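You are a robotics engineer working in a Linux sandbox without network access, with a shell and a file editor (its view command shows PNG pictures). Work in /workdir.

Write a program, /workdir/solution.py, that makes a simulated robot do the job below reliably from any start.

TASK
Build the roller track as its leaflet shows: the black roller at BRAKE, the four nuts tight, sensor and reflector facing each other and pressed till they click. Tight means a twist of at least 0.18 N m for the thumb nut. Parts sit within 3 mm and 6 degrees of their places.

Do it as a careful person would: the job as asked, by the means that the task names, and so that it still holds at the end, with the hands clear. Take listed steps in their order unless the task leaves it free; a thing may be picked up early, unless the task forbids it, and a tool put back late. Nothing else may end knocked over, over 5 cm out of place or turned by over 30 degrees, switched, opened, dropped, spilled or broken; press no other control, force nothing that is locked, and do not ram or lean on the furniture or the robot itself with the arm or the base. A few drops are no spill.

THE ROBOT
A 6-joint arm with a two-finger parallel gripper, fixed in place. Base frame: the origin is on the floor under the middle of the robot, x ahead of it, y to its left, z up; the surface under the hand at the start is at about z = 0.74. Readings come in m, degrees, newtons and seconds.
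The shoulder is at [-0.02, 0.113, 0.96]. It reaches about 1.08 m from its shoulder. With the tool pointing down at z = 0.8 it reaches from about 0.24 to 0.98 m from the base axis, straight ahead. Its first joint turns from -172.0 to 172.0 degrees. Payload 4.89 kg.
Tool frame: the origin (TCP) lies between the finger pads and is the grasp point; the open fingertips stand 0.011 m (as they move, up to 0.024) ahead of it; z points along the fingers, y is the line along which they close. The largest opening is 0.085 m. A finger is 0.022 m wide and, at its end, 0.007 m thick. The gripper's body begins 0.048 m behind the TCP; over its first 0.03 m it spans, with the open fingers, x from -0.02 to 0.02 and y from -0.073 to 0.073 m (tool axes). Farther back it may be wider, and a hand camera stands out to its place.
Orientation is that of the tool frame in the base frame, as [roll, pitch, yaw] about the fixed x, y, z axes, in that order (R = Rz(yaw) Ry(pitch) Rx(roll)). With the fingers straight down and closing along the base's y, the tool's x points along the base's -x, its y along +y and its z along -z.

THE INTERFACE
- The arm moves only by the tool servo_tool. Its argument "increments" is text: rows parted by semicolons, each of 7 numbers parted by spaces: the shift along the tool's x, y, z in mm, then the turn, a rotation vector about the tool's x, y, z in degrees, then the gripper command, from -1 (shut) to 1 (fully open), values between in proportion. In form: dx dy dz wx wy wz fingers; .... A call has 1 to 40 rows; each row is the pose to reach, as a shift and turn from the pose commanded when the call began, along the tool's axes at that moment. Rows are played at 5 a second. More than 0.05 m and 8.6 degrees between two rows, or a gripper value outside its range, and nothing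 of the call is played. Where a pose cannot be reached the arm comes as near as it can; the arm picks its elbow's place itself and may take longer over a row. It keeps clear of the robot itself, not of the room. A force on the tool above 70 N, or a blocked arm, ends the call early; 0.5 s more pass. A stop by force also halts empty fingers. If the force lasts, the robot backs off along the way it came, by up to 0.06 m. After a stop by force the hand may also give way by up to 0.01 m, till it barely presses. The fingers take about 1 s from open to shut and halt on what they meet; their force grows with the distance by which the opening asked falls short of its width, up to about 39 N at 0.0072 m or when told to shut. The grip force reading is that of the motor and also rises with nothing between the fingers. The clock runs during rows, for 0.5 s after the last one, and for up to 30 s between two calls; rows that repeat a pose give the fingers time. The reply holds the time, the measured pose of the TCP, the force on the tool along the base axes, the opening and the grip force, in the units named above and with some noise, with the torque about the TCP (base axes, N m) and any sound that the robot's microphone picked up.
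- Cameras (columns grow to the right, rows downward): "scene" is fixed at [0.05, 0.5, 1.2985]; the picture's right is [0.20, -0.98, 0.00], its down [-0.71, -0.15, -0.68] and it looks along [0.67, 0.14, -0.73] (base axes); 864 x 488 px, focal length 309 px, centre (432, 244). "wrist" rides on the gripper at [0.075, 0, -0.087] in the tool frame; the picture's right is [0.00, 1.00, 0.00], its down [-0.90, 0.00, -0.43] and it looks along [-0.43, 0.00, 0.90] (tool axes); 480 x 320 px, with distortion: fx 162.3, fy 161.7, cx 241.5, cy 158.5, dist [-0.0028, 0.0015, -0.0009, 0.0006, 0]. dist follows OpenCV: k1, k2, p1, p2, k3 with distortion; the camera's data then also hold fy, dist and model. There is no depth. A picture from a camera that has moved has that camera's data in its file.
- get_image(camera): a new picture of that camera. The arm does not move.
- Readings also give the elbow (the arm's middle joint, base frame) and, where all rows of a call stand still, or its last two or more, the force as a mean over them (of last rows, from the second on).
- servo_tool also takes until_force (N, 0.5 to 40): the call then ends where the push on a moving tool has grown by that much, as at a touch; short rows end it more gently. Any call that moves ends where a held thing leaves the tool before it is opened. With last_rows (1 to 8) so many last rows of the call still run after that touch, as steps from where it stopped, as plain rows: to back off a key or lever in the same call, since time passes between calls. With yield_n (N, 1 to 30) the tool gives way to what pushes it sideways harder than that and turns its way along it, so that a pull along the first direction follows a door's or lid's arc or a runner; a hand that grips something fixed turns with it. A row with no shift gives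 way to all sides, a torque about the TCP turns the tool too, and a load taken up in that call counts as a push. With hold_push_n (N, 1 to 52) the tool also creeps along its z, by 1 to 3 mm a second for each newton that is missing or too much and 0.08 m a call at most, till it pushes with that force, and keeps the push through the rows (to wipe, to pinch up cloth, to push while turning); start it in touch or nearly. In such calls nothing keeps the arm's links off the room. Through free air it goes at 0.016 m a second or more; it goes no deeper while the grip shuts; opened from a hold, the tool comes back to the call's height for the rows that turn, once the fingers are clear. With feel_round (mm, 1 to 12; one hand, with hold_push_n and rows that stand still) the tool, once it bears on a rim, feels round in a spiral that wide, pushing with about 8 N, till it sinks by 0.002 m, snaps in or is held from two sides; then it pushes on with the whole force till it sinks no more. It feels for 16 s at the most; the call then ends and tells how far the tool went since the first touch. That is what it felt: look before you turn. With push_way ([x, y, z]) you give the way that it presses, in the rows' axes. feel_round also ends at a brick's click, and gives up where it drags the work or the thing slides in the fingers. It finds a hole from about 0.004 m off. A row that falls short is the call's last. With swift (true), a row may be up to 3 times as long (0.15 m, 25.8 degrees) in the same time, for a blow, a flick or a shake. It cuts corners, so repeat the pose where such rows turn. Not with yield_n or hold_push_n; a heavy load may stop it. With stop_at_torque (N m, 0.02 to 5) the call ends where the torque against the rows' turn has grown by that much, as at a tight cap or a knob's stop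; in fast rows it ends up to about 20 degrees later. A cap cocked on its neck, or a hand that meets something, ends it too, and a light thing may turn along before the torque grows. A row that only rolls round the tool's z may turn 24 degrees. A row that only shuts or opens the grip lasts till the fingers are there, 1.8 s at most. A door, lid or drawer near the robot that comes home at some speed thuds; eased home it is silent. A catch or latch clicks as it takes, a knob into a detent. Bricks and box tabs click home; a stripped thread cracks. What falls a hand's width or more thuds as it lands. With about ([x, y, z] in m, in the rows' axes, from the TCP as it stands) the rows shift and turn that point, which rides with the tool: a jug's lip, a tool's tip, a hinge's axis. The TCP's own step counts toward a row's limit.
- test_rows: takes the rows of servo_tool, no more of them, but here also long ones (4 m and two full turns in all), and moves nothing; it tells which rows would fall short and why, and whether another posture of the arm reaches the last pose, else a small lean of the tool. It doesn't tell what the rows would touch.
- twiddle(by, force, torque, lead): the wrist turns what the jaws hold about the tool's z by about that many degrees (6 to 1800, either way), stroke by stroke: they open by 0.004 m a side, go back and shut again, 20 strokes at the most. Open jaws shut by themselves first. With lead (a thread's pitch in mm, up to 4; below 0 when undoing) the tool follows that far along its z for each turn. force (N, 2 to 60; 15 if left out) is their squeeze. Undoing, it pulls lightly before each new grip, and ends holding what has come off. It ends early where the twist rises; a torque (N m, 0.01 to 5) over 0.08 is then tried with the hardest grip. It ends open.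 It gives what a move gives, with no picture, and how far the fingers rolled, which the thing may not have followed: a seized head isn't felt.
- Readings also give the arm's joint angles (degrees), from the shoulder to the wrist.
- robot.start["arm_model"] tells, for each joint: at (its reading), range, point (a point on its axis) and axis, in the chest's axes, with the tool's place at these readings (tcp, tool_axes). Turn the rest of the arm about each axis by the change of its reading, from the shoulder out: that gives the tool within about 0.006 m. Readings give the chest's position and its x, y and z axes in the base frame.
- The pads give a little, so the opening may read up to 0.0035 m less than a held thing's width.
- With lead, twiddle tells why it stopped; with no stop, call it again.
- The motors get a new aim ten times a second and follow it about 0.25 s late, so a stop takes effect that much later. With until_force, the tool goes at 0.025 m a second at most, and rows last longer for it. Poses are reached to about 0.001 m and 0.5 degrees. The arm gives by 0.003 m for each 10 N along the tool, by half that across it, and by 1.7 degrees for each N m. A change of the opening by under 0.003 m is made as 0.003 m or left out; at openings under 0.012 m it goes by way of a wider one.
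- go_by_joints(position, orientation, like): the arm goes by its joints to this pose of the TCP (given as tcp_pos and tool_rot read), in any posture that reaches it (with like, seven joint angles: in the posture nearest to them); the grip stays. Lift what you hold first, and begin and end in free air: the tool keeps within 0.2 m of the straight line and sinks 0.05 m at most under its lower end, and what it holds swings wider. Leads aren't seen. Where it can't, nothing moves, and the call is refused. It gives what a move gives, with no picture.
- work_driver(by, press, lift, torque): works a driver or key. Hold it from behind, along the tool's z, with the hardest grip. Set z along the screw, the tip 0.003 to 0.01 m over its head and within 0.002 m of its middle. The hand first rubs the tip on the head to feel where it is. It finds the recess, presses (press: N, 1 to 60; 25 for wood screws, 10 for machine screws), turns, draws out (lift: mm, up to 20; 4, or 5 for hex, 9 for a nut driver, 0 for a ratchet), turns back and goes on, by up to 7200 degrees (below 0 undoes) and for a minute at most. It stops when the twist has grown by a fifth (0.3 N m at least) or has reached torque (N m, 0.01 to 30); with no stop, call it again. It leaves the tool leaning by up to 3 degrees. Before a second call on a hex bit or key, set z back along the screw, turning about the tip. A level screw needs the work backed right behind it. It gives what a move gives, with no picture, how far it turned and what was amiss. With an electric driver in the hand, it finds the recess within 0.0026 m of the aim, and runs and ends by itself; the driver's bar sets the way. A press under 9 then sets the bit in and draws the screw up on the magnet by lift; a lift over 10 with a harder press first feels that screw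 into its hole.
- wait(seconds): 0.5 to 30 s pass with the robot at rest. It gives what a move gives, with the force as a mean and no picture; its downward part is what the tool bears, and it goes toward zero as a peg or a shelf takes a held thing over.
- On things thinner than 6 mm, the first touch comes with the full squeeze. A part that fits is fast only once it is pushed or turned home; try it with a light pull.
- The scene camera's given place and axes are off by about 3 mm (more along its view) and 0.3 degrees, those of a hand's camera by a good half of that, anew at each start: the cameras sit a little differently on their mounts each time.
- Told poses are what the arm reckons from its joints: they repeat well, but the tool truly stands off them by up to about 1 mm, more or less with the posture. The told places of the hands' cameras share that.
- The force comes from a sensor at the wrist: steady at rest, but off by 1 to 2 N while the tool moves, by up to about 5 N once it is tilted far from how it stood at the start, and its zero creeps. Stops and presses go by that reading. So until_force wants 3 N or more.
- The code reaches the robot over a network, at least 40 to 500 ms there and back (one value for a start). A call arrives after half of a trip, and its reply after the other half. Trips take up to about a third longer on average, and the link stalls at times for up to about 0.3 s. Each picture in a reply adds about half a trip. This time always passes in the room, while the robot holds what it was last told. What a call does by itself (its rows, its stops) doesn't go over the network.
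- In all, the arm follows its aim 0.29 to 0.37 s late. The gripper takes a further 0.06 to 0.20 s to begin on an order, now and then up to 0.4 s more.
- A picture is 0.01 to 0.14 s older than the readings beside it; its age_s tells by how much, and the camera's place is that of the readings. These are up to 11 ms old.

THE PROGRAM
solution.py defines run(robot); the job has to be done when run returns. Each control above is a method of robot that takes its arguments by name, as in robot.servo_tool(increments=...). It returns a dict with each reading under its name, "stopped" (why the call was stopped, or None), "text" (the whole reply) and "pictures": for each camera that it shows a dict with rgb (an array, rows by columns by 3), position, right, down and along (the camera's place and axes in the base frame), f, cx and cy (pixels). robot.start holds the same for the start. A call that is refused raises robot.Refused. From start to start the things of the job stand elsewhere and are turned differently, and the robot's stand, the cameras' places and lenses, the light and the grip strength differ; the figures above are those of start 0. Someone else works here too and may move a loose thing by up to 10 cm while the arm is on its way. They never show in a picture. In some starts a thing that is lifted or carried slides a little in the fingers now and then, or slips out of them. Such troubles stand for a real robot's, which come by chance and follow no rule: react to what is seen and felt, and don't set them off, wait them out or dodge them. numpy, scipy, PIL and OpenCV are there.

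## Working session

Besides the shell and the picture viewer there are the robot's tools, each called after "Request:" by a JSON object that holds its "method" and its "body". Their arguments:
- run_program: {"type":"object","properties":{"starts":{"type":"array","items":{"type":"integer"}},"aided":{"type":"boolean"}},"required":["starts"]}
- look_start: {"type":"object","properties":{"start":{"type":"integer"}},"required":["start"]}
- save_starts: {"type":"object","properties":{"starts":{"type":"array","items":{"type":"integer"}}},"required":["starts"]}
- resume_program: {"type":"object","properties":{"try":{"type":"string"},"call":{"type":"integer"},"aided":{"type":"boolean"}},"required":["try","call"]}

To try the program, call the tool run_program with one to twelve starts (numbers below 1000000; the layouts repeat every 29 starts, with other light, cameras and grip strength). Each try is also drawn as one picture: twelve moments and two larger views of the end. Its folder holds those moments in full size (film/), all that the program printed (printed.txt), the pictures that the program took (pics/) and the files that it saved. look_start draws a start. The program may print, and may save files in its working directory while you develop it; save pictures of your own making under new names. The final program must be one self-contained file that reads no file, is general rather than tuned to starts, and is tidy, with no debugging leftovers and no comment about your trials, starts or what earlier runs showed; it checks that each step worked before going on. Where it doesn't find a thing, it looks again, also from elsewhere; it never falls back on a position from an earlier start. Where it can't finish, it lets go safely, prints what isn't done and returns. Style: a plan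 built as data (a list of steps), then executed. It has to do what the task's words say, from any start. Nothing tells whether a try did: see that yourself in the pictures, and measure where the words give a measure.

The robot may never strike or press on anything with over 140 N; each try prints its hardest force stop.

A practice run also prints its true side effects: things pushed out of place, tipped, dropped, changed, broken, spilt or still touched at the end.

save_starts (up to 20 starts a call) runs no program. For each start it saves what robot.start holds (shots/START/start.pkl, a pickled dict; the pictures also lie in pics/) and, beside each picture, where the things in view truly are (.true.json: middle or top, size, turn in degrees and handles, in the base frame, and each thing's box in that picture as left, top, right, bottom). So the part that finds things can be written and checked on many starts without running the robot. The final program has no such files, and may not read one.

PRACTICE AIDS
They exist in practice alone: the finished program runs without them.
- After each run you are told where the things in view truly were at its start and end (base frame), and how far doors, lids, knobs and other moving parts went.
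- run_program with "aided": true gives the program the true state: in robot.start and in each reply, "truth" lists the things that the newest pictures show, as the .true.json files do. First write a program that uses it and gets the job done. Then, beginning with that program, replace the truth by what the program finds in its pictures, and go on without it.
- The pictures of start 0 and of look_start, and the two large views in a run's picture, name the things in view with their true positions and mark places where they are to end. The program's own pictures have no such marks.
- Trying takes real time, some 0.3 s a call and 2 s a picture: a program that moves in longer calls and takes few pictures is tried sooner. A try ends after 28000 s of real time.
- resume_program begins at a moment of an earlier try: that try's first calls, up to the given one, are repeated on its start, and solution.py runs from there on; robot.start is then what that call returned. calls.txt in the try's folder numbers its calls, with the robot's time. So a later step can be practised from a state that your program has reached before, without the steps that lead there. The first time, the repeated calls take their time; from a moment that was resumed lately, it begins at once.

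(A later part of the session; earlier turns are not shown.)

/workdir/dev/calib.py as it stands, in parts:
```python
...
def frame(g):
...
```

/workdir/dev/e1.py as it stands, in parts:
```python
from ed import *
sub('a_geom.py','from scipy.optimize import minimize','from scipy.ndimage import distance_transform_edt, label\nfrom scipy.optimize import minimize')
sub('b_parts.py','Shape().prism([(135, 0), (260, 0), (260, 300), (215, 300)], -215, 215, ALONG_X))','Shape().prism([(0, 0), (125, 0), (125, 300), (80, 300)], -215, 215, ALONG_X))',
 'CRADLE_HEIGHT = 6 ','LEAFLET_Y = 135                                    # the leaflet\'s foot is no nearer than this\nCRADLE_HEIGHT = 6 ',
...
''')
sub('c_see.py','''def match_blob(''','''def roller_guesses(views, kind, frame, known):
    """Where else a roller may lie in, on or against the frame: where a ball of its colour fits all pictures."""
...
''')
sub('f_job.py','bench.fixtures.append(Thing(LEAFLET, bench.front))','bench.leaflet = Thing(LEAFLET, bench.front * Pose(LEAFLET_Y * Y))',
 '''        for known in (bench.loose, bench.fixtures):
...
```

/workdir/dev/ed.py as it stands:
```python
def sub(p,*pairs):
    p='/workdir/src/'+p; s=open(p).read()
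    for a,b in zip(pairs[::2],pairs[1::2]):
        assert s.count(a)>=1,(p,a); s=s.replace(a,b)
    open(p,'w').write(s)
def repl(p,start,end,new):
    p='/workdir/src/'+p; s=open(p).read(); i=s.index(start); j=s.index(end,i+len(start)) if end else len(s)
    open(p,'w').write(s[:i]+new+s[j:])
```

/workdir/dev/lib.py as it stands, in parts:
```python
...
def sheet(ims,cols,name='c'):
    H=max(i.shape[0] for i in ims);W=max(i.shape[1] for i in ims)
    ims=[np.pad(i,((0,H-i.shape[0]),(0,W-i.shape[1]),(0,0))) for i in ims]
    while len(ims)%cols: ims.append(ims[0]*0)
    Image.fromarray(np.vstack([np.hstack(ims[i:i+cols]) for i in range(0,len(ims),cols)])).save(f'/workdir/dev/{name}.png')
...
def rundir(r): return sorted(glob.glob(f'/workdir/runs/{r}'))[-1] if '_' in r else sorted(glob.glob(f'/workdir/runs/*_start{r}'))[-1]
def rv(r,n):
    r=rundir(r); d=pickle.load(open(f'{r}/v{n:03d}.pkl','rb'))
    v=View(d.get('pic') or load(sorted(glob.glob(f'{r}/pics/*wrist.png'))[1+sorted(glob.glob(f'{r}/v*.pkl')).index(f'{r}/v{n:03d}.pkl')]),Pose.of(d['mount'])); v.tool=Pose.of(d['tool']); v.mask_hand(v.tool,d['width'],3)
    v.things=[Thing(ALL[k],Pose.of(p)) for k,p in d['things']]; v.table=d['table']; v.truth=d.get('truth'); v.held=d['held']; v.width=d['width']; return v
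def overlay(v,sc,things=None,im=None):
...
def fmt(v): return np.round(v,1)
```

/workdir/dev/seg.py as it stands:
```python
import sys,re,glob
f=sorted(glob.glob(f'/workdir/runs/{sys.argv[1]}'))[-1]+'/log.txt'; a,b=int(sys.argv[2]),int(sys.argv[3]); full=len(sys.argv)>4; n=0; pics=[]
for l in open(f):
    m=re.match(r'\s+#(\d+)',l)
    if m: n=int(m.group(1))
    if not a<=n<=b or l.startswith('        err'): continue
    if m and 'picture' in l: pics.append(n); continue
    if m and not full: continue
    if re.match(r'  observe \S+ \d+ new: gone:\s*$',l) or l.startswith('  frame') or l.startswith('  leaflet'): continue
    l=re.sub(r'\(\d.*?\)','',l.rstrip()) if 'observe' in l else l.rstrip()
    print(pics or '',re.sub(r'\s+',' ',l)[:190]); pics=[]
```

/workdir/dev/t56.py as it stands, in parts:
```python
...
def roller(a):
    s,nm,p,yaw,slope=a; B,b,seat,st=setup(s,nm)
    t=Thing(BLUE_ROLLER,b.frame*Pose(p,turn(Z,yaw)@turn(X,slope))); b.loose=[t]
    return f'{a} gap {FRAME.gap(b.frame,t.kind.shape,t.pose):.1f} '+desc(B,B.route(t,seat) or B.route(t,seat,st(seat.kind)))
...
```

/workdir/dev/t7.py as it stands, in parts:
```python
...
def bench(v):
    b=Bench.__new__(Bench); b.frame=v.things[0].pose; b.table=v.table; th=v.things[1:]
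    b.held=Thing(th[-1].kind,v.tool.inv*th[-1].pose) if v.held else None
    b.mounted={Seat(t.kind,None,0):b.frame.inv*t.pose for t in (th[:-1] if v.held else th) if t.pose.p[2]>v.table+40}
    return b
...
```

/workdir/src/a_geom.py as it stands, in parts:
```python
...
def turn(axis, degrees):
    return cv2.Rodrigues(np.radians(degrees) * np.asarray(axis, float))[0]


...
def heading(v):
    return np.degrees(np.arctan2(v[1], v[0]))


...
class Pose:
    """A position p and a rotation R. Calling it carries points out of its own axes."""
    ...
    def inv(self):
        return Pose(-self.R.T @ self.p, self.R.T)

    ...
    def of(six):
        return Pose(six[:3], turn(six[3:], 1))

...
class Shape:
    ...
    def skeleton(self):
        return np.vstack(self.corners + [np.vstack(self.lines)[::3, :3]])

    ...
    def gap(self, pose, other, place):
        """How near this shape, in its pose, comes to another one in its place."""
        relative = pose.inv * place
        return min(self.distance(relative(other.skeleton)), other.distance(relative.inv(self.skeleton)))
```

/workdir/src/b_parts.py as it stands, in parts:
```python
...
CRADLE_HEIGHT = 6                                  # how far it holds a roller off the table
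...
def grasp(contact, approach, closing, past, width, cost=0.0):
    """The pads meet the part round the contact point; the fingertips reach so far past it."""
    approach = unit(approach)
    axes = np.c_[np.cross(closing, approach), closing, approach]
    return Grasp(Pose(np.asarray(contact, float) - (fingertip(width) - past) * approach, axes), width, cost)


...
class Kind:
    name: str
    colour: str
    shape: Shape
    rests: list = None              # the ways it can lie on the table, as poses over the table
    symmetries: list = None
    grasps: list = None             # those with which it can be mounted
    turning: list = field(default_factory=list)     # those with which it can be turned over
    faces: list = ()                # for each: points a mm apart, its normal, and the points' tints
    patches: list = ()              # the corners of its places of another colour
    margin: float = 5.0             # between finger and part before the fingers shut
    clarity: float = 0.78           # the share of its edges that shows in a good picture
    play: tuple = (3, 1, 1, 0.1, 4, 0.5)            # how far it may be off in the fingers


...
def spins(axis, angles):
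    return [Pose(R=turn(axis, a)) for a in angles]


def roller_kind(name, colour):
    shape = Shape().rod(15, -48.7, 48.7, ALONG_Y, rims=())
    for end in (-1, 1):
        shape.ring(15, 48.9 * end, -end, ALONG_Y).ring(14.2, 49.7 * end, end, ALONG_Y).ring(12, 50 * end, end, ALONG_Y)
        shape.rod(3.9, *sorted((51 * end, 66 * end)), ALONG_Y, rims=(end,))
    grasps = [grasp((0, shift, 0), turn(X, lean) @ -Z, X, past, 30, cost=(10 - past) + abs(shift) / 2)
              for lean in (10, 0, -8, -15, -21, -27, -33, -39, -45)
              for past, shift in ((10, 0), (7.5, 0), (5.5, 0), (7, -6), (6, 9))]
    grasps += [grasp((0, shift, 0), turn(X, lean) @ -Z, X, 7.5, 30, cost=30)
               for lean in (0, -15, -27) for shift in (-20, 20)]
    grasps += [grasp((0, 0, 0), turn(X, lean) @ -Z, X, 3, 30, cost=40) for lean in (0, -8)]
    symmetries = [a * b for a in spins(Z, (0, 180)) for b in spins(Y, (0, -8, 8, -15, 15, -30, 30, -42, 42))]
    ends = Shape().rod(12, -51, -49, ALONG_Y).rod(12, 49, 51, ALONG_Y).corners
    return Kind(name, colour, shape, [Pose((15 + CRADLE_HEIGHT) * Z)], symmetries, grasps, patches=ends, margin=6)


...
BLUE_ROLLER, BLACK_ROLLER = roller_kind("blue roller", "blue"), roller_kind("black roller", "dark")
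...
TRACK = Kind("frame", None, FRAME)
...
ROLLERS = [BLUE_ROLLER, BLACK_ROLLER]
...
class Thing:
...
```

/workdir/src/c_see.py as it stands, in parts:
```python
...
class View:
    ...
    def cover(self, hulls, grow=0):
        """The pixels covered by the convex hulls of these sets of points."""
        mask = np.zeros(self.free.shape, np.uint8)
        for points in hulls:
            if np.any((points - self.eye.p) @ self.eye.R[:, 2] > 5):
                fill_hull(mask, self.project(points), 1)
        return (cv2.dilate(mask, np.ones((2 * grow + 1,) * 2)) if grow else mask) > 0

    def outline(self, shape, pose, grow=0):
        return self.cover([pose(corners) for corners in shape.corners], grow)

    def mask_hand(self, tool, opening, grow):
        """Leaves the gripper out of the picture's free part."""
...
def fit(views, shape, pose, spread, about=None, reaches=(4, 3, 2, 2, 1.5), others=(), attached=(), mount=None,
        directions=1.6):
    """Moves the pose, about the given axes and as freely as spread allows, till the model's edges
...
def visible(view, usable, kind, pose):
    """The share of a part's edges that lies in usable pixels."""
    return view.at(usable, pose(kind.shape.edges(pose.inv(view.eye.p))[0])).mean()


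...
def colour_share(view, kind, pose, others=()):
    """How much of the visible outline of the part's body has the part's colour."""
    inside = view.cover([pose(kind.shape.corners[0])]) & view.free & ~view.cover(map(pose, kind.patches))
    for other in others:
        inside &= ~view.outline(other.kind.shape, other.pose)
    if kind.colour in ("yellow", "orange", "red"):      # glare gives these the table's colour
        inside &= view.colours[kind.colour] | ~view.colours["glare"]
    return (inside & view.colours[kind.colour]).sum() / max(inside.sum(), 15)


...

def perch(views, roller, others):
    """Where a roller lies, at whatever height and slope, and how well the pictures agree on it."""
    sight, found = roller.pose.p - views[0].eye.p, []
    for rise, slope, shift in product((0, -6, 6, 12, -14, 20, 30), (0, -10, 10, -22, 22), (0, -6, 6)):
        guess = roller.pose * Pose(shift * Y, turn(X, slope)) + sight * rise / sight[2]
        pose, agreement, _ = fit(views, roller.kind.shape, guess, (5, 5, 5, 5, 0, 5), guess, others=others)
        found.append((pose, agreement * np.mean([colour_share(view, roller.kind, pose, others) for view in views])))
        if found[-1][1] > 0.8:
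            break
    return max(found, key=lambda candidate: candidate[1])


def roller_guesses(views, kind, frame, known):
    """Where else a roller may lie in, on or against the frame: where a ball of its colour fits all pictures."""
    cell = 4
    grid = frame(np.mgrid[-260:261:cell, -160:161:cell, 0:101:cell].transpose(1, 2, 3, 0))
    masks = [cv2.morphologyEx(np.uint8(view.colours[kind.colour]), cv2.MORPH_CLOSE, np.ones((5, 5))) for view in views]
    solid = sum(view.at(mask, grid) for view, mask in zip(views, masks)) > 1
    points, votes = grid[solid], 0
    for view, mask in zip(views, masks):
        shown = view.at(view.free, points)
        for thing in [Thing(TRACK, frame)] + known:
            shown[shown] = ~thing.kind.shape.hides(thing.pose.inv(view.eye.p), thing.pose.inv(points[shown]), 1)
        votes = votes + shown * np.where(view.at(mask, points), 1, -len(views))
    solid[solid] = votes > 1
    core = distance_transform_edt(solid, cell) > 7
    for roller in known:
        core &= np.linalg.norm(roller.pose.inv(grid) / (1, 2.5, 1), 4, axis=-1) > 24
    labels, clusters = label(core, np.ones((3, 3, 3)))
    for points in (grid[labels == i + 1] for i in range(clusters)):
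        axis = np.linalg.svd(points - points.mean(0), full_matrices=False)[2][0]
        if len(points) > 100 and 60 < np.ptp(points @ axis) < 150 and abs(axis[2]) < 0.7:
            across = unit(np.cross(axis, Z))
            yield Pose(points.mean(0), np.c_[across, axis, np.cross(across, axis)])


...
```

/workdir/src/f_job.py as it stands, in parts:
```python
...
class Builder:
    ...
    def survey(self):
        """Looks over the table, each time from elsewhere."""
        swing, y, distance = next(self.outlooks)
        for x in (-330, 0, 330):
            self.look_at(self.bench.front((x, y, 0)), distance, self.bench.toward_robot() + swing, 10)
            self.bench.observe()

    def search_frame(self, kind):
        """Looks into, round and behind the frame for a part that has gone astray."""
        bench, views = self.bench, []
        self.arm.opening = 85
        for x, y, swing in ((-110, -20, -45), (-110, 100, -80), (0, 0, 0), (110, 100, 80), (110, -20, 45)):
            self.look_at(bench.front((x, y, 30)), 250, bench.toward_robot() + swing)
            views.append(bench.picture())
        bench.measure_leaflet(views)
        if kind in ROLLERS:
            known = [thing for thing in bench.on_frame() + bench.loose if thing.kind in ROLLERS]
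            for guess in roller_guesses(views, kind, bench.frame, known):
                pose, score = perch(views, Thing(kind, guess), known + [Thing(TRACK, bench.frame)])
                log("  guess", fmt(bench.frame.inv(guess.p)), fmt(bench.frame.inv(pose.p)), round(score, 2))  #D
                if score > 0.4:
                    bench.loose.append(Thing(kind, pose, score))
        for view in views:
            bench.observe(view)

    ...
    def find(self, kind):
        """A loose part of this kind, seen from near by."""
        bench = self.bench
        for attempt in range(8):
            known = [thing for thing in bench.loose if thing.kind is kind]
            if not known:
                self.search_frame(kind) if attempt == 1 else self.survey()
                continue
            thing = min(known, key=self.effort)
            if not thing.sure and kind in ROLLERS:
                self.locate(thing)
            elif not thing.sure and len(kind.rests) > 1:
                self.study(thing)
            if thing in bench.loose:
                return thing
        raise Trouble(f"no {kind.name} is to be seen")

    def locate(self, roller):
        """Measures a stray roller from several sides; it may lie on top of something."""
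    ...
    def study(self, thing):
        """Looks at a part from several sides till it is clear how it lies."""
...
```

```bash
cd /workdir/dev; cat > t58.py <<'E'
from lib import *
r='050_start19'; ns=[315,317,319,321,323]
views=[rv(r,n) for n in ns]; th=views[0].things; frame=th[0].pose
for x in views[2].truth:
    if x['name'].endswith('roller'): print(x['name'],fmt(frame.inv(1000*np.array(x['centre']))),x['tilt'])
true=Thing(BLUE_ROLLER,frame*Pose((-118,1,71)))
ims=[overlay(v,1.6 if 0 else 1,[true]) for v in views]
ims=[cv2.resize(i,None,fx=1.1,fy=1.1) for i in ims]
sheet(ims,3)
known=[t for t in th if t.kind in ROLLERS]
for v in views: print(fit([v],BLUE_ROLLER.shape,true.pose,(1,1,1,1,0,1),true.pose,others=known+[Thing(TRACK,frame)])[1])
p,a,_=fit(views,BLUE_ROLLER.shape,true.pose,(5,5,5,5,0,5),true.pose,others=known+[Thing(TRACK,frame)]); print(fmt(frame.inv(p.p)),a)
E
rm -f c.png; python3 t58.py
```

```text
black brake roller [-146.4   -0.1   46.9] 90
blue roller [-434.3   10.3   20.9] 90
blue roller [-118.     0.5   70.9] 90
blue roller [-55.   -0.8  46.9] 90
blue roller [-101.     0.6   46.9] 90
blue roller [-9.6 -0.1 46.9] 90
blue roller [355.2 -15.8  20.9] 90
0.8018552233544799
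0.9559056114708443
0.7460623890619308
0.15625
0.5126041701269116
[-116.3    0.4   72.1] 0.575639835995452
```

View /workdir/dev/c.png

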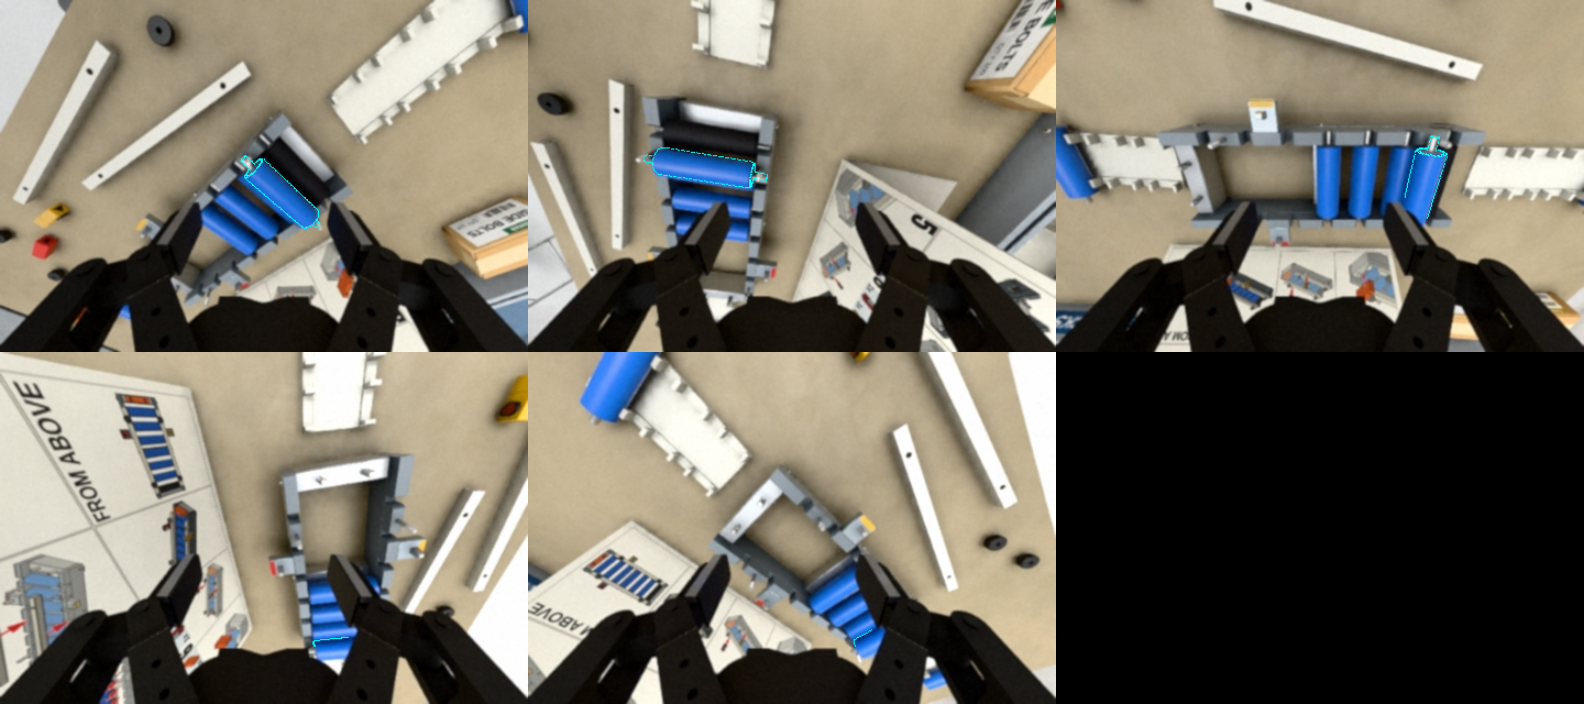

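```bash
cd /workdir/dev; cat > e.py <<'E'
from ed import *
sub('c_see.py','''    for other in others:
        inside &= ~view.outline(other.kind.shape, other.pose)
''','''    solids = [other.pose(corners) for other in others for corners in other.kind.shape.corners]
    inside &= ~view.cover(corners for corners in solids if corners[:, 2].max() > pose.p[2])
''','''    def outline(self, shape, pose, grow=0):
        return self.cover([pose(corners) for corners in shape.corners], grow)

''','')
repl('c_see.py','def perch(','def roller_guesses(','''def perch(views, roller, others):
    """Where a roller lies, at whatever height and slope, and how well the pictures agree on it."""
    kind, found = roller.kind, [(roller.pose, 0.0)]
    views = sorted(views, key=lambda view: -visible(view, view.free, kind, roller.pose))[:3]
    sight = roller.pose.p - views[0].eye.p
    shifts = [0 * X, -6 * Y, 6 * Y, -10 * X, 10 * X]
    for slope, rise, shift in product((0, -10, 10, -22, 22), (0, -6, 6, 12, -14, 20, 30), shifts):
        guess = roller.pose * Pose(shift, turn(X, slope)) + sight * rise / sight[2]
        pose, agreement, _ = fit(views, kind.shape, guess, (5, 5, 5, 5, 0, 5), guess, others=others)
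        score = agreement * np.mean([colour_share(view, kind, pose, others) for view in views])
        if score > found[-1][1] and all(kind.shape.gap(pose, other.kind.shape, other.pose) > -5 for other in others):
            found.append((pose, score))
        if found[-1][1] > 0.8:
            break
    return found[-1]


''')
E
grep -n "outline(" ../src/*.py; python3 e.py; cat > t57.py <<'E'
from lib import *
from multiprocessing import Pool
cases=[('050_start12',270,(-70,12,70)),('050_start18',312,(-81,16,71)),('050_start19',315,(-118,1,71)),('050_start24',509,(-32,6,70)),('050_start15',320,(122,1,61)),('050_start19',150,(-198,3,36)),('050_start17',194,(125,2,35)),('050_start20',440,(17,31,72)),('050_start16',44,(14,1,66)),('050_start12',44,(-181,23,38)),('050_start19',260,(53,-13,27)),('050_start18',200,(90,-2,15))]
def one(c):
    r,n0,true=c
    ns=sorted(int(f[-7:-4]) for f in glob.glob(rundir(r)+'/v*.pkl')); ns=[n for n in ns if n>=n0][:5]
    views=[rv(r,n) for n in ns]; th=views[0].things; frame=th[0].pose
    known=[t for t in th if t.kind in ROLLERS]
    o=f'{r} {ns} {true}\n'; kind=BLACK_ROLLER if n0<60 else BLUE_ROLLER
    for g in roller_guesses(views,kind,frame,known):
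        t=time.time()
        p,s=perch(views,Thing(kind,g),known+[Thing(TRACK,frame)]); o+=f'   {fmt(frame.inv(g.p))} -> {fmt(frame.inv(p.p))} {fmt(frame.R.T@p.R[:,1])} {s:.2f} {time.time()-t:.1f}\n'
    return o
print(''.join(Pool(4).map(one,cases)))
E
nproc; python3 t57.py
```

```text
../src/c_see.py:91:    def outline(self, shape, pose, grow=0):
../src/c_see.py:211:        inside &= ~view.outline(other.kind.shape, other.pose)
2
050_start12 [270, 272, 274, 276, 278] (-70, 12, 70)
   [-230.7    4.6   19.2] -> [-243.2   10.8    5.4] [-0.   0.9  0.4] 0.34 20.7
   [-62.4   2.1  80.6] -> [-67.2   9.9  85.9] [ 0.   1.  -0.2] 0.41 16.7
050_start18 [312, 314, 316, 318, 320] (-81, 16, 71)
   [-66.3   5.6  80.5] -> [-77.3   3.5  93.4] [-0.5  0.8  0.3] 0.39 18.6
050_start19 [315, 317, 319, 321, 323] (-118, 1, 71)
   [-105.8   -0.4   80.6] -> [-102.5    2.6   75.5] [-0.1  1.  -0.2] 0.37 18.6
   [-45.2  -2.1  82.2] -> [-48.    6.   76.6] [ 0.  1. -0.] 0.36 18.0
050_start24 [509, 511, 513, 515, 517] (-32, 6, 70)
   [-27.9   2.3  82.4] -> [-37.4   5.2  81.5] [ 0.1  1.  -0.2] 0.55 18.0
050_start15 [320, 322, 324, 326, 328] (122, 1, 61)
   [-45.6  -1.3  81.9] -> [-49.4  -0.7  65.9] [-0.   1.   0.1] 0.34 17.9
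   [122.8   1.4  62.4] -> [122.    0.9  61.2] [ 0.1  1.  -0.1] 0.68 18.6
050_start19 [150, 152, 154, 156, 158] (-198, 3, 36)
050_start17 [194, 196, 198, 200, 202] (125, 2, 35)
   [123.8  -4.   35.3] -> [126.    1.5  35.1] [0.5 0.8 0.5] 0.78 20.2
050_start20 [440, 442, 444, 446, 448] (17, 31, 72)
   [-45.7   6.   81.7] -> [-47.6   3.4  74.4] [ 0.1  1.  -0.1] 0.28 17.7
   [12.7 25.1 79.7] -> [15.3 29.8 75.4] [0.1 1.  0. ] 0.57 9.0
050_start16 [44, 46, 48, 50, 52] (14, 1, 66)
   [13.3 -9.2 73.8] -> [24.5 -3.3 78.5] [ 0. -1. -0.] 0.34 16.7
050_start12 [44, 46, 48, 50, 52] (-181, 23, 38)
   [-175.9   27.6   36.5] -> [-181.9   22.5   38.2] [0.9 0.3 0.1] 0.60 15.6
050_start19 [260, 262, 264, 266, 268] (53, -13, 27)
050_start18 [200, 202, 204, 206, 208] (90, -2, 15)
```

```bash
cd /workdir/dev; cat > t59.py <<'E'
from lib import *
cases=[('050_start12',270,(-70,12,70)),('050_start18',312,(-81,16,71)),('050_start19',315,(-118,1,71)),('050_start24',509,(-32,6,70)),('050_start16',44,(14,1,66)),('050_start20',440,(17,31,72))]
for r,n0,true in cases:
    ns=sorted(int(f[-7:-4]) for f in glob.glob(rundir(r)+'/v*.pkl')); ns=[n for n in ns if n>=n0][:5]
    views=[rv(r,n) for n in ns]; th=views[0].things; frame=th[0].pose
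    known=[t for t in th if t.kind in ROLLERS]; kind=BLACK_ROLLER if n0<60 else BLUE_ROLLER
    x=min((x for v in views for x in v.truth if x['name'].endswith('roller')),key=lambda x:np.linalg.norm(frame.inv(1000*np.array(x['centre']))-true))
    others=known+[Thing(TRACK,frame)]
    print(r,true,x['yaw']-heading(frame.R[:,0]),x['tilt'])
    for sg in (1,-1):
      P=Pose(1000*np.array(x['centre']),turn(Z,x['yaw'])@turn(X,sg*(x['tilt']-90)))
      vs=sorted(views,key=lambda view:-visible(view,view.free,kind,P))
      print('  vis',[round(visible(v,v.free,kind,P),2) for v in vs],'ag',[round(fit([v],kind.shape,P,(1,1,1,1,0,1),P,others=others)[1],2) for v in vs])
      p,a,_=fit(vs[:3],kind.shape,P,(5,5,5,5,0,5),P,others=others)
      print('   ',fmt(frame.inv(p.p)),fmt(frame.R.T@p.R[:,1]),round(a,2),[round(colour_share(v,kind,p,others),2) for v in vs[:3]],round(min(kind.shape.gap(p,o.kind.shape,o.pose) for o in others),1))
E
python3 t59.py
```

```text
050_start12 (-70, 12, 70) -7.752597335068209 96
  vis [np.float64(1.0), np.float64(0.91), np.float64(0.86), np.float64(0.46), np.float64(0.3)] ag [np.float64(0.92), np.float64(0.73), np.float64(0.62), np.float64(0.64), np.float64(0.66)]
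    [-71.1  12.1  71.8] [0.1 1.  0.1] 0.69 [np.float64(0.99), np.float64(1.0), np.float64(0.99)] 0.1
  vis [np.float64(1.0), np.float64(0.89), np.float64(0.87), np.float64(0.6), np.float64(0.41)] ag [np.float64(0.46), np.float64(0.56), np.float64(0.32), np.float64(0.4), np.float64(0.39)]
    [-69.8  12.2  69.9] [ 0.2  1.  -0.1] 0.37 [np.float64(1.0), np.float64(0.99), np.float64(0.99)] -7.3
050_start18 (-81, 16, 71) -22.423795535805766 96
  vis [np.float64(1.0), np.float64(0.9), np.float64(0.89), np.float64(0.64), np.float64(0.53)] ag [np.float64(0.19), np.float64(0.25), np.float64(0.23), np.float64(0.31), np.float64(0.43)]
    [-81.   15.4  71.9] [0.4 0.9 0.1] 0.25 [np.float64(0.93), np.float64(0.98), np.float64(0.85)] -11.5
  vis [np.float64(1.0), np.float64(0.91), np.float64(0.89), np.float64(0.64), np.float64(0.56)] ag [np.float64(0.22), np.float64(0.43), np.float64(0.29), np.float64(0.39), np.float64(0.29)]
    [-80.9  15.4  69.7] [ 0.4  0.9 -0.1] 0.31 [np.float64(0.97), np.float64(0.98), np.float64(0.87)] -7.7
050_start19 (-118, 1, 71) 0.536477244884253 90
  vis [np.float64(1.0), np.float64(1.0), np.float64(0.66), np.float64(0.21), np.float64(0.14)] ag [np.float64(0.79), np.float64(0.95), np.float64(0.76), np.float64(0.41), np.float64(0.45)]
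    [-116.3    0.4   72.1] [-0.  1.  0.] 0.77 [np.float64(0.99), np.float64(0.99), np.float64(1.0)] 0.4
  vis [np.float64(1.0), np.float64(1.0), np.float64(0.66), np.float64(0.21), np.float64(0.14)] ag [np.float64(0.79), np.float64(0.95), np.float64(0.76), np.float64(0.41), np.float64(0.45)]
    [-116.3    0.4   72.1] [-0.  1.  0.] 0.77 [np.float64(0.99), np.float64(0.99), np.float64(1.0)] 0.4
050_start24 (-32, 6, 70) -3.7941453728524976 96
  vis [np.float64(1.0), np.float64(0.77), np.float64(0.77), np.float64(0.54), np.float64(0.51)] ag [np.float64(0.86), np.float64(0.64), np.float64(0.66), np.float64(0.67), np.float64(0.86)]
    [-31.3   5.8  71.3] [0.  1.  0.1] 0.71 [np.float64(0.99), np.float64(0.99), np.float64(0.99)] -0.2
  vis [np.float64(1.0), np.float64(0.72), np.float64(0.7), np.float64(0.54), np.float64(0.5)] ag [np.float64(0.34), np.float64(0.37), np.float64(0.58), np.float64(0.69), np.float64(0.22)]
    [-31.9   4.6  70.6] [ 0.   1.  -0.1] 0.37 [np.float64(1.0), np.float64(0.99), np.float64(0.96)] -0.4
050_start16 (14, 1, 66) -180.49063203580457 89
  vis [np.float64(1.0), np.float64(0.66), np.float64(0.57), np.float64(0.52), np.float64(0.5)] ag [np.float64(0.92), np.float64(0.9), np.float64(0.92), np.float64(0.76), np.float64(0.89)]
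    [13.7  1.5 65.8] [-0. -1. -0.] 0.91 [np.float64(0.94), np.float64(0.88), np.float64(0.96)] 1.0
  vis [np.float64(1.0), np.float64(0.66), np.float64(0.58), np.float64(0.53), np.float64(0.5)] ag [np.float64(0.84), np.float64(0.76), np.float64(0.96), np.float64(0.56), np.float64(0.89)]
    [13.7  1.5 65.8] [-0. -1. -0.] 0.91 [np.float64(0.94), np.float64(0.88), np.float64(0.96)] 1.0
050_start20 (17, 31, 72) -0.11757744630689615 98
  vis [np.float64(1.0), np.float64(0.65), np.float64(0.63), np.float64(0.61), np.float64(0.49)] ag [np.float64(0.8), np.float64(0.81), np.float64(0.66), np.float64(0.54), np.float64(0.96)]
    [18.8 29.4 73.1] [0.  1.  0.1] 0.76 [np.float64(0.97), np.float64(0.98), np.float64(0.97)] -0.3
  vis [np.float64(1.0), np.float64(0.6), np.float64(0.56), np.float64(0.55), np.float64(0.49)] ag [np.float64(0.58), np.float64(0.43), np.float64(0.13), np.float64(0.55), np.float64(0.3)]
    [18.9 31.5 72.2] [ 0.   1.  -0.1] 0.26 [np.float64(0.98), np.float64(0.93), np.float64(0.96)] -5.9
```

```bash
cd /workdir/dev; cat > e.py <<'E'
from ed import *
repl('c_see.py','def perch(','def roller_guesses(','''def perch(views, roller, others):
    """Where a roller lies, at whatever height and slope, and how well the pictures agree on it."""
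    kind, best, top = roller.kind, roller.pose, 0.0
    views = sorted(views, key=lambda view: -visible(view, view.free, kind, roller.pose))[:3]
    sight = roller.pose.p - views[0].eye.p
    starts = [roller.pose * Pose(R=turn(X, slope)) + sight * rise / sight[2]
              for rise, slope in product((0, -6, 6, 12, -14, 20, 30), (0, -10, 10, -22, 22))]
    jolts = np.random.default_rng(0).normal(0, (8, 5, 8, 9, 0, 5), (200, 6))
    for i, jolt in enumerate(jolts):
        guess = starts[i] if i < len(starts) else (best if i % 2 else roller.pose) * Pose.of(jolt)
        pose, agreement, _ = fit(views, kind.shape, guess, (5, 5, 5, 5, 0, 5), guess, (7, 5, 3, 2, 1.5), others)
        score = agreement * np.mean([colour_share(view, kind, pose, others) for view in views])
        if score > top and all(kind.shape.gap(pose, other.kind.shape, other.pose) > -4 for other in others):
            best, top = pose, score
        if top > 0.75:
            break
    return best, top


''')
E
python3 e.py; sed -i 's/Pool(4)/Pool(2)/' t57.py; python3 t57.py
```

```text
050_start12 [270, 272, 274, 276, 278] (-70, 12, 70)
   [-230.7    4.6   19.2] -> [-229.9   -3.4   -4.9] [ 0.1  0.9 -0.3] 0.38 10.5
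   [-62.4   2.1  80.6] -> [-71.1  12.1  72.1] [0.1 1.  0.1] 0.69 8.4
050_start18 [312, 314, 316, 318, 320] (-81, 16, 71)
   [-66.3   5.6  80.5] -> [-76.8  15.   84.8] [-0.2  1.  -0.2] 0.51 9.0
050_start19 [315, 317, 319, 321, 323] (-118, 1, 71)
   [-105.8   -0.4   80.6] -> [-116.2    0.3   72.2] [-0.  1.  0.] 0.76 5.1
   [-45.2  -2.1  82.2] -> [-53.7  -1.4  47.9] [ 0.  1. -0.] 0.52 9.0
050_start24 [509, 511, 513, 515, 517] (-32, 6, 70)
   [-27.9   2.3  82.4] -> [-31.3   5.8  71.3] [0.  1.  0.1] 0.71 8.8
050_start15 [320, 322, 324, 326, 328] (122, 1, 61)
   [-45.6  -1.3  81.9] -> [-32.1   3.3  68.9] [ 0.  1. -0.] 0.35 9.1
   [122.8   1.4  62.4] -> [122.    0.9  61.3] [ 0.1  1.  -0.1] 0.70 9.9
050_start19 [150, 152, 154, 156, 158] (-198, 3, 36)
050_start17 [194, 196, 198, 200, 202] (125, 2, 35)
   [123.8  -4.   35.3] -> [126.    0.9  35.7] [0.5 0.8 0.5] 0.77 0.1
050_start20 [440, 442, 444, 446, 448] (17, 31, 72)
   [-45.7   6.   81.7] -> [-54.3  -0.5  47.3] [-0.  1. -0.] 0.43 9.4
   [12.7 25.1 79.7] -> [18.7 29.4 73.1] [0.  1.  0.1] 0.75 4.6
050_start16 [44, 46, 48, 50, 52] (14, 1, 66)
   [13.3 -9.2 73.8] -> [13.6  1.3 65.7] [-0. -1. -0.] 0.84 1.7
050_start12 [44, 46, 48, 50, 52] (-181, 23, 38)
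   [-175.9   27.6   36.5] -> [-181.7   22.6   38.2] [0.9 0.3 0.1] 0.65 9.7
050_start19 [260, 262, 264, 266, 268] (53, -13, 27)
050_start18 [200, 202, 204, 206, 208] (90, -2, 15)
```

```bash
cd /workdir/dev; cat > e.py <<'E'
from ed import *
sub('a_geom.py','''        return np.vstack(self.corners + [np.vstack(self.lines)[::3, :3]])''','''        return np.vstack(self.corners + [corners.mean(0) for corners in self.corners] + [np.vstack(self.lines)[::3, :3]])''')
E
python3 e.py; python3 seg.py 050_start16 385 640 | cut -c1-170 | head -70; python3 seg.py 050_start21 31 130 | cut -c1-170 | head -50
```

```text
[385]  look_anew
[393]  observe 0.1s 10 new: blue roller[199 58 21]0.65 gone:
  locate
[395]  observe 0.4s 10 new: blue roller[198 61 21]0.58 gone: blue roller[199 58 21]0.65
  locate
[397, 399, 401]  route 10.3s blue roller [198. 62. 15.] None
  stations
[403]  route 10.2s blue roller [198. 62. 15.] None
  look_anew
[405]  survey
[407, 409, 411]  search_frame
[413, 415, 417, 419, 421]  guess [-198.19 -60.20 14.24] [-198.74 -60.23 14.57] 0.44
  guess [-45.37 2.11 83.37] [-17.71 19.42 103.29] 0.03
  guess [30.78 2.80 83.10] [17.80 -9.87 65.41] 0.05
  locate
[423, 425, 427]  route 10.9s blue roller [198. 62. 15.] None
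  stations
[429]  route 10.0s blue roller [198. 62. 15.] None
  slide_clear
[431]  look_anew
[439]  observe 0.2s 10 new: blue roller[196 12 21]0.58 gone:
  locate
[441, 443, 445]  route 10.6s blue roller [196. 13. 15.] None
  stations
[447]  route 10.7s blue roller [196. 13. 15.] None
  slide_clear
[449]  look_anew
[457]  observe 0.1s 10 new: blue roller[199 59 21]0.67 gone:
  locate
[459]  observe 0.3s 10 new: blue roller[198 61 21]0.63 gone: blue roller[199 59 21]0.67
  locate
[461, 463, 465]  route 9.4s blue roller [198. 63. 15.] None
  stations
[467]  route 9.8s blue roller [198. 63. 15.] None
  slide_clear
[469]  look_anew
[477]  survey
[479, 481, 483]  observe 0.2s 10 new: blue roller[199 12 21]0.66 gone:
  locate
[485, 487, 489]  route 11.4s blue roller [196. 13. 15.] None
  stations
[491]  route 11.6s blue roller [196. 13. 15.] None
  slide_clear
[493]  look_anew
[501]  survey
[503, 505]  observe 0.4s 10 new: blue roller[195 56 21]0.66 gone:
[507]  locate
[509, 511, 513]  route 10.4s blue roller [198. 63. 15.] None
  stations
[515]  route 9.5s blue roller [198. 63. 15.] None
  slide_clear
[517]  look_anew
[525]  survey
[527, 529, 531]  search_frame
[533, 535, 537, 539, 541]  guess [-193.92 -12.85 12.63] [-195.57 -12.18 14.51] 0.36
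  guess [-44.99 1.89 83.20] [-17.19 13.32 102.27] 0.03
  guess [-7.25 0.16 84.29] [-26.07 -17.65 67.79] 0.07
  guess [30.98 3.67 83.41] [17.77 -7.46 66.12] 0.03
  observe 0.4s 10 new: blue roller[195 17 21]0.66 gone:
  locate
[543, 545, 547]  route 10.4s blue roller [195. 14. 15.] None
  stations
[549]  route 10.5s blue roller [195. 14. 15.] None
  slide_clear
[551]  look_anew
[559] !! TROUBLE the blue roller can't be got at
  recover
[564]  observe 0.8s 10 new: blue roller[196 55 21]0.65 gone:
[566] TRUE [([-198, -61, 15], -3, 90)]
  mount blue roller
 DROP black roller 0 [-172. 14. 164.] 31
 !! TROUBLE let fall
  recover
[36]  observe 0.6s 17 new: black roller[-203 32 20]0.81 thumb nut[-339 -154 7]0.95 thumb nut[-238 252 12]0.74 gone: thumb nut[-338 -155 7]0.96
[38] TRUE [([-207, 37, 16], -170, 90)]
  mount black roller
  check black roller
[40]  shows 0.26 0.16 [-0.50 -0.92 3.12 1.00 0.00 -0.20]
[42]  shows 0.59 0.09 [-1.32 -0.84 -0.38 -0.01 0.00 0.08]
  search_frame
[44, 46, 48, 50, 52]  locate
[54, 56, 58]  route 7.5s black roller [-206. 38. 14.] None
  stations
[60]  route 7.3s black roller [-206. 38. 14.] None
  look_anew
[62]  observe 0.6s 17 new: blue roller[-251 78 20]0.91 black roller[-206 34 20]0.81 gone:
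  locate
[64, 66, 68]  route 7.1s black roller [-206. 38. 14.] None
  stations
[70]  route 6.6s black roller [-206. 38. 14.] None
  slide_clear
[72]  look_anew
[74]  observe 0.2s 17 new: blue roller[-250 79 20]0.81 black roller[-204 34 20]0.82 gone:
  locate
[76, 78, 80]  route 6.5s black roller [-206. 39. 14.] None
  stations
[82]  route 6.8s black roller [-206. 39. 14.] None
  slide_clear
[84]  look_anew
[86]  observe 0.8s 17 new: blue roller[-250 78 20]0.84 black roller[-207 34 20]0.77 gone:
  locate
[88, 90, 92]  route 6.9s black roller [-206. 39. 13.] None
  stations
[94]  route 7.3s black roller [-206. 39. 13.] None
  slide_clear
[96]  look_anew
[98]  observe 0.6s 17 new: blue roller[-250 78 20]0.91 black roller[-206 33 20]0.85 gone:
  locate
[100, 102, 104]  route 7.4s black roller [-206. 38. 14.] None
  stations
[106]  route 7.3s black roller [-206. 38. 14.] None
  slide_clear
[108]  look_anew
[110]  observe 0.3s 17 new: blue roller[-250 79 20]0.81 black roller[-204 35 20]0.77 gone:
  locate
[112, 114, 116]  route 6.7s black roller [-206. 38. 14.] None
  stations
[118]  route 7.0s black roller [-206. 38. 14.] None
  slide_clear
[120]  look_anew
```

```bash
cd /workdir/dev; cat > e.py <<'E'
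from ed import *
sub('a_geom.py','''        return np.vstack(self.corners + [corners.mean(0) for corners in self.corners] + [np.vstack(self.lines)[::3, :3]])''','''        middles = [corners.mean(0) for corners in self.corners]
        return np.vstack(self.corners + middles + [np.vstack(self.lines)[::3, :3]])''')
sub('b_parts.py','''    symmetries = [a * b for a in spins(Z, (0, 180)) for b in spins(Y, (0, -8, 8''','''    by_an_end = [grasp((0, shift, 0), turn(X, lean) @ -Z, X, 7.5, 30, cost=abs(shift))
                 for lean in (0, -15) for shift in (-40, -30, 30, 40)]
    symmetries = [a * b for a in spins(Z, (0, 180)) for b in spins(Y, (0, -8, 8''',
'''    return Kind(name, colour, shape, [Pose((15 + CRADLE_HEIGHT) * Z)], symmetries, grasps, patches=ends, margin=6)''',
'''    rests = [Pose((15 + CRADLE_HEIGHT) * Z)]
    return Kind(name, colour, shape, rests, symmetries, grasps, by_an_end, patches=ends, margin=6)''',
'''# those with which it can be turned over''','''# those with which it can be turned over or laid elsewhere''')
sub('f_job.py','''            if not known:
                self.search_frame(kind) if attempt == 1 else self.survey()
                continue
            thing = min(known, key=self.effort)
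            if not thing.sure and kind in ROLLERS:
                self.locate(thing)
            elif not thing.sure and len(kind.rests) > 1:
                self.study(thing)
            if thing in bench.loose:
                return thing
''','''            thing = min(known, key=self.effort, default=None)
            if thing is None and attempt % 4 == 1:
                self.search_frame(kind)
            elif thing is None:
                self.survey()
            elif not thing.sure and kind in ROLLERS:
                self.locate(thing)
            elif not thing.sure and len(kind.rests) > 1:
                self.study(thing)
            if thing in bench.loose:
                return thing
''','''                if score > 0.4:
''','''                if score > 0.45:
''')
E
python3 e.py; cat slips.py; python3 slips.py 2>&1 | cut -c1-200 | tail -40; python3 build.py roller @fall @fr
```

```text
import sys,glob,re
for d in sorted(glob.glob('/workdir/runs/0[234]*')):
    try: L=open(d+'/log.txt').read().split('\n')
    except: continue
    step=''
    for i,l in enumerate(L):
        if l.startswith('=='): step=l[3:]
        if 'left the tool' in l and l.lstrip().startswith('#'):
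            prev=[x for x in L[:i] if x.lstrip().startswith('#') and ' p [' in x][-1]
            ctx=[x.strip() for x in L[:i] if re.match(r' (take|insert|put_down)',x)][-1]
            g=lambda x:re.search(r'p \[(.*?)\]',x).group(1)
            print(d[-11:],step[-16:],l.split()[0],ctx[:8],'from',g(prev),'at',g(l),re.search(r'row \d+',l).group(0),'thud' if 'thud' in l else '')
024_start11 ut on the sensor #464 insert s from -9.44 -215.50 95.22 at 60.53 -87.81 153.02 row 8 thud
/024_start5 he blue roller 1 #45 take from 265.16 104.98 33.84 at 264.80 104.21 64.44 row 5 
/024_start5 he blue roller 2 #79 insert b from -307.58 -75.85 82.84 at -255.70 -60.58 163.04 row 5 thud
/024_start9 tart thumb nut 1 #206 insert t from -95.54 -146.86 76.64 at -108.05 -106.69 164.84 row 5 
025_start42 he blue roller 2 #63 take from 331.80 27.16 36.14 at 334.34 29.58 85.54 row 8 
025_start42 he blue roller 2 #77 take from 331.68 27.42 36.44 at 332.50 27.89 67.14 row 5 
025_start49 ut on the sensor #430 put_down from 252.78 -140.40 66.57 at 250.33 -147.94 152.57 row 3 
026_start66 he blue roller 3 #99 take from 326.01 120.95 32.42 at 327.49 114.48 68.02 row 6 
029_start79  roller at BRAKE #27 take from -306.56 90.06 34.07 at -302.39 89.40 84.07 row 8 
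029_start95  on the end stop #367 insert e from 362.16 -212.39 89.23 at 361.87 -212.53 164.33 row 4 
6_start1092 tart thumb nut 1 #236 take from -141.87 -216.58 27.42 at -142.45 -217.60 63.82 row 6 
7_start2003 ut on the sensor #425 put_down from -216.68 215.31 67.89 at -200.00 217.28 163.99 row 6 thud
7_start2005  roller at BRAKE #35 take from -310.79 26.98 34.34 at -311.28 27.03 84.64 row 8 
7_start2005  on guide rail 1 #177 insert g from -130.98 -158.87 77.24 at -107.80 -108.57 163.54 row 5 thud
7_start2006 he blue roller 5 #119 insert b from -442.82 -54.61 85.57 at -389.75 -48.28 163.97 row 5 thud
7_start2007  on the end stop #368 insert e from 369.85 -233.27 89.65 at 266.50 -114.10 163.95 row 8 thud
0_start2005  on guide rail 1 #56 take from -132.90 -156.48 39.07 at -133.25 -156.57 39.87 row 1 
042_start54 drop #39 take from -330.14 -83.86 33.73 at -330.42 -83.73 64.53 row 5 
042_start54 he blue roller 3 #219 take from 320.40 14.54 34.93 at 321.81 14.56 84.53 row 8 
042_start56 drop #112 take from -273.08 -87.53 37.20 at -273.04 -88.23 71.20 row 6 
042_start58 he blue roller 4 #318 take from 307.88 43.43 36.70 at 307.52 43.78 40.50 row 1 
44_start208 he blue roller 4 #99 take from 321.54 81.23 34.58 at 321.32 80.45 73.98 row 6 
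44_start208 ut on the sensor #476 insert s from 0.16 -220.68 94.68 at 43.99 -125.64 163.98 row 14 thud
45_start218 he blue roller 5 #120 insert b from 339.73 -19.91 83.22 at 320.46 -18.80 164.42 row 4 
45_start218 on the reflector #411 insert r from 2.35 -221.09 95.22 at 26.43 -144.68 162.82 row 13 thud
45_start219 he blue roller 3 #80 take from -410.18 6.62 34.18 at -410.93 7.15 66.28 row 5 
45_start219 tart thumb nut 4 #320 insert t from -387.66 107.49 76.98 at -115.88 82.04 162.88 row 13 thud
45_start222 tart thumb nut 2 #229 insert t from -217.24 -242.34 76.51 at -208.09 -215.81 163.91 row 4 thud
45_start223 on the reflector #398 put_down from 388.75 -171.40 69.58 at 380.84 -181.99 161.58 row 3 
45_start223 ut on the sensor #506 insert s from 3.42 -192.12 94.58 at 5.92 -186.14 163.68 row 4 thud
45_start223 ut on the sensor #532 take from -68.00 -192.21 26.18 at -76.97 -187.97 56.28 row 5 
46_start225  on the end stop #340 insert e from 285.94 -169.71 89.77 at 269.24 -145.22 164.27 row 4 
46_start228 on the reflector #383 take from 2.74 -220.78 46.01 at 2.80 -219.71 88.61 row 7 
048_start11 drop #102 take from 349.37 2.44 35.09 at 349.31 1.59 83.39 row 8 
048_start11 drop #122 take from 348.86 1.85 34.49 at 348.10 2.11 77.29 row 7 
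/048_start2 he blue roller 3 #81 insert b from 258.17 13.71 83.99 at 212.00 10.75 163.89 row 5 
/048_start2 he blue roller 3 #105 take from 257.72 27.21 33.79 at 256.88 26.36 82.89 row 8 
/048_start5 he blue roller 2 #63 take from 265.54 104.76 34.30 at 265.26 104.62 65.90 row 5 
/048_start9 he blue roller 1 #45 take from 274.94 -0.19 36.12 at 273.94 0.36 70.62 row 5 
/049_start4 drop #431 take from 271.09 -194.89 26.93 at 261.98 -214.44 66.83 row 8 
1737 lines
```

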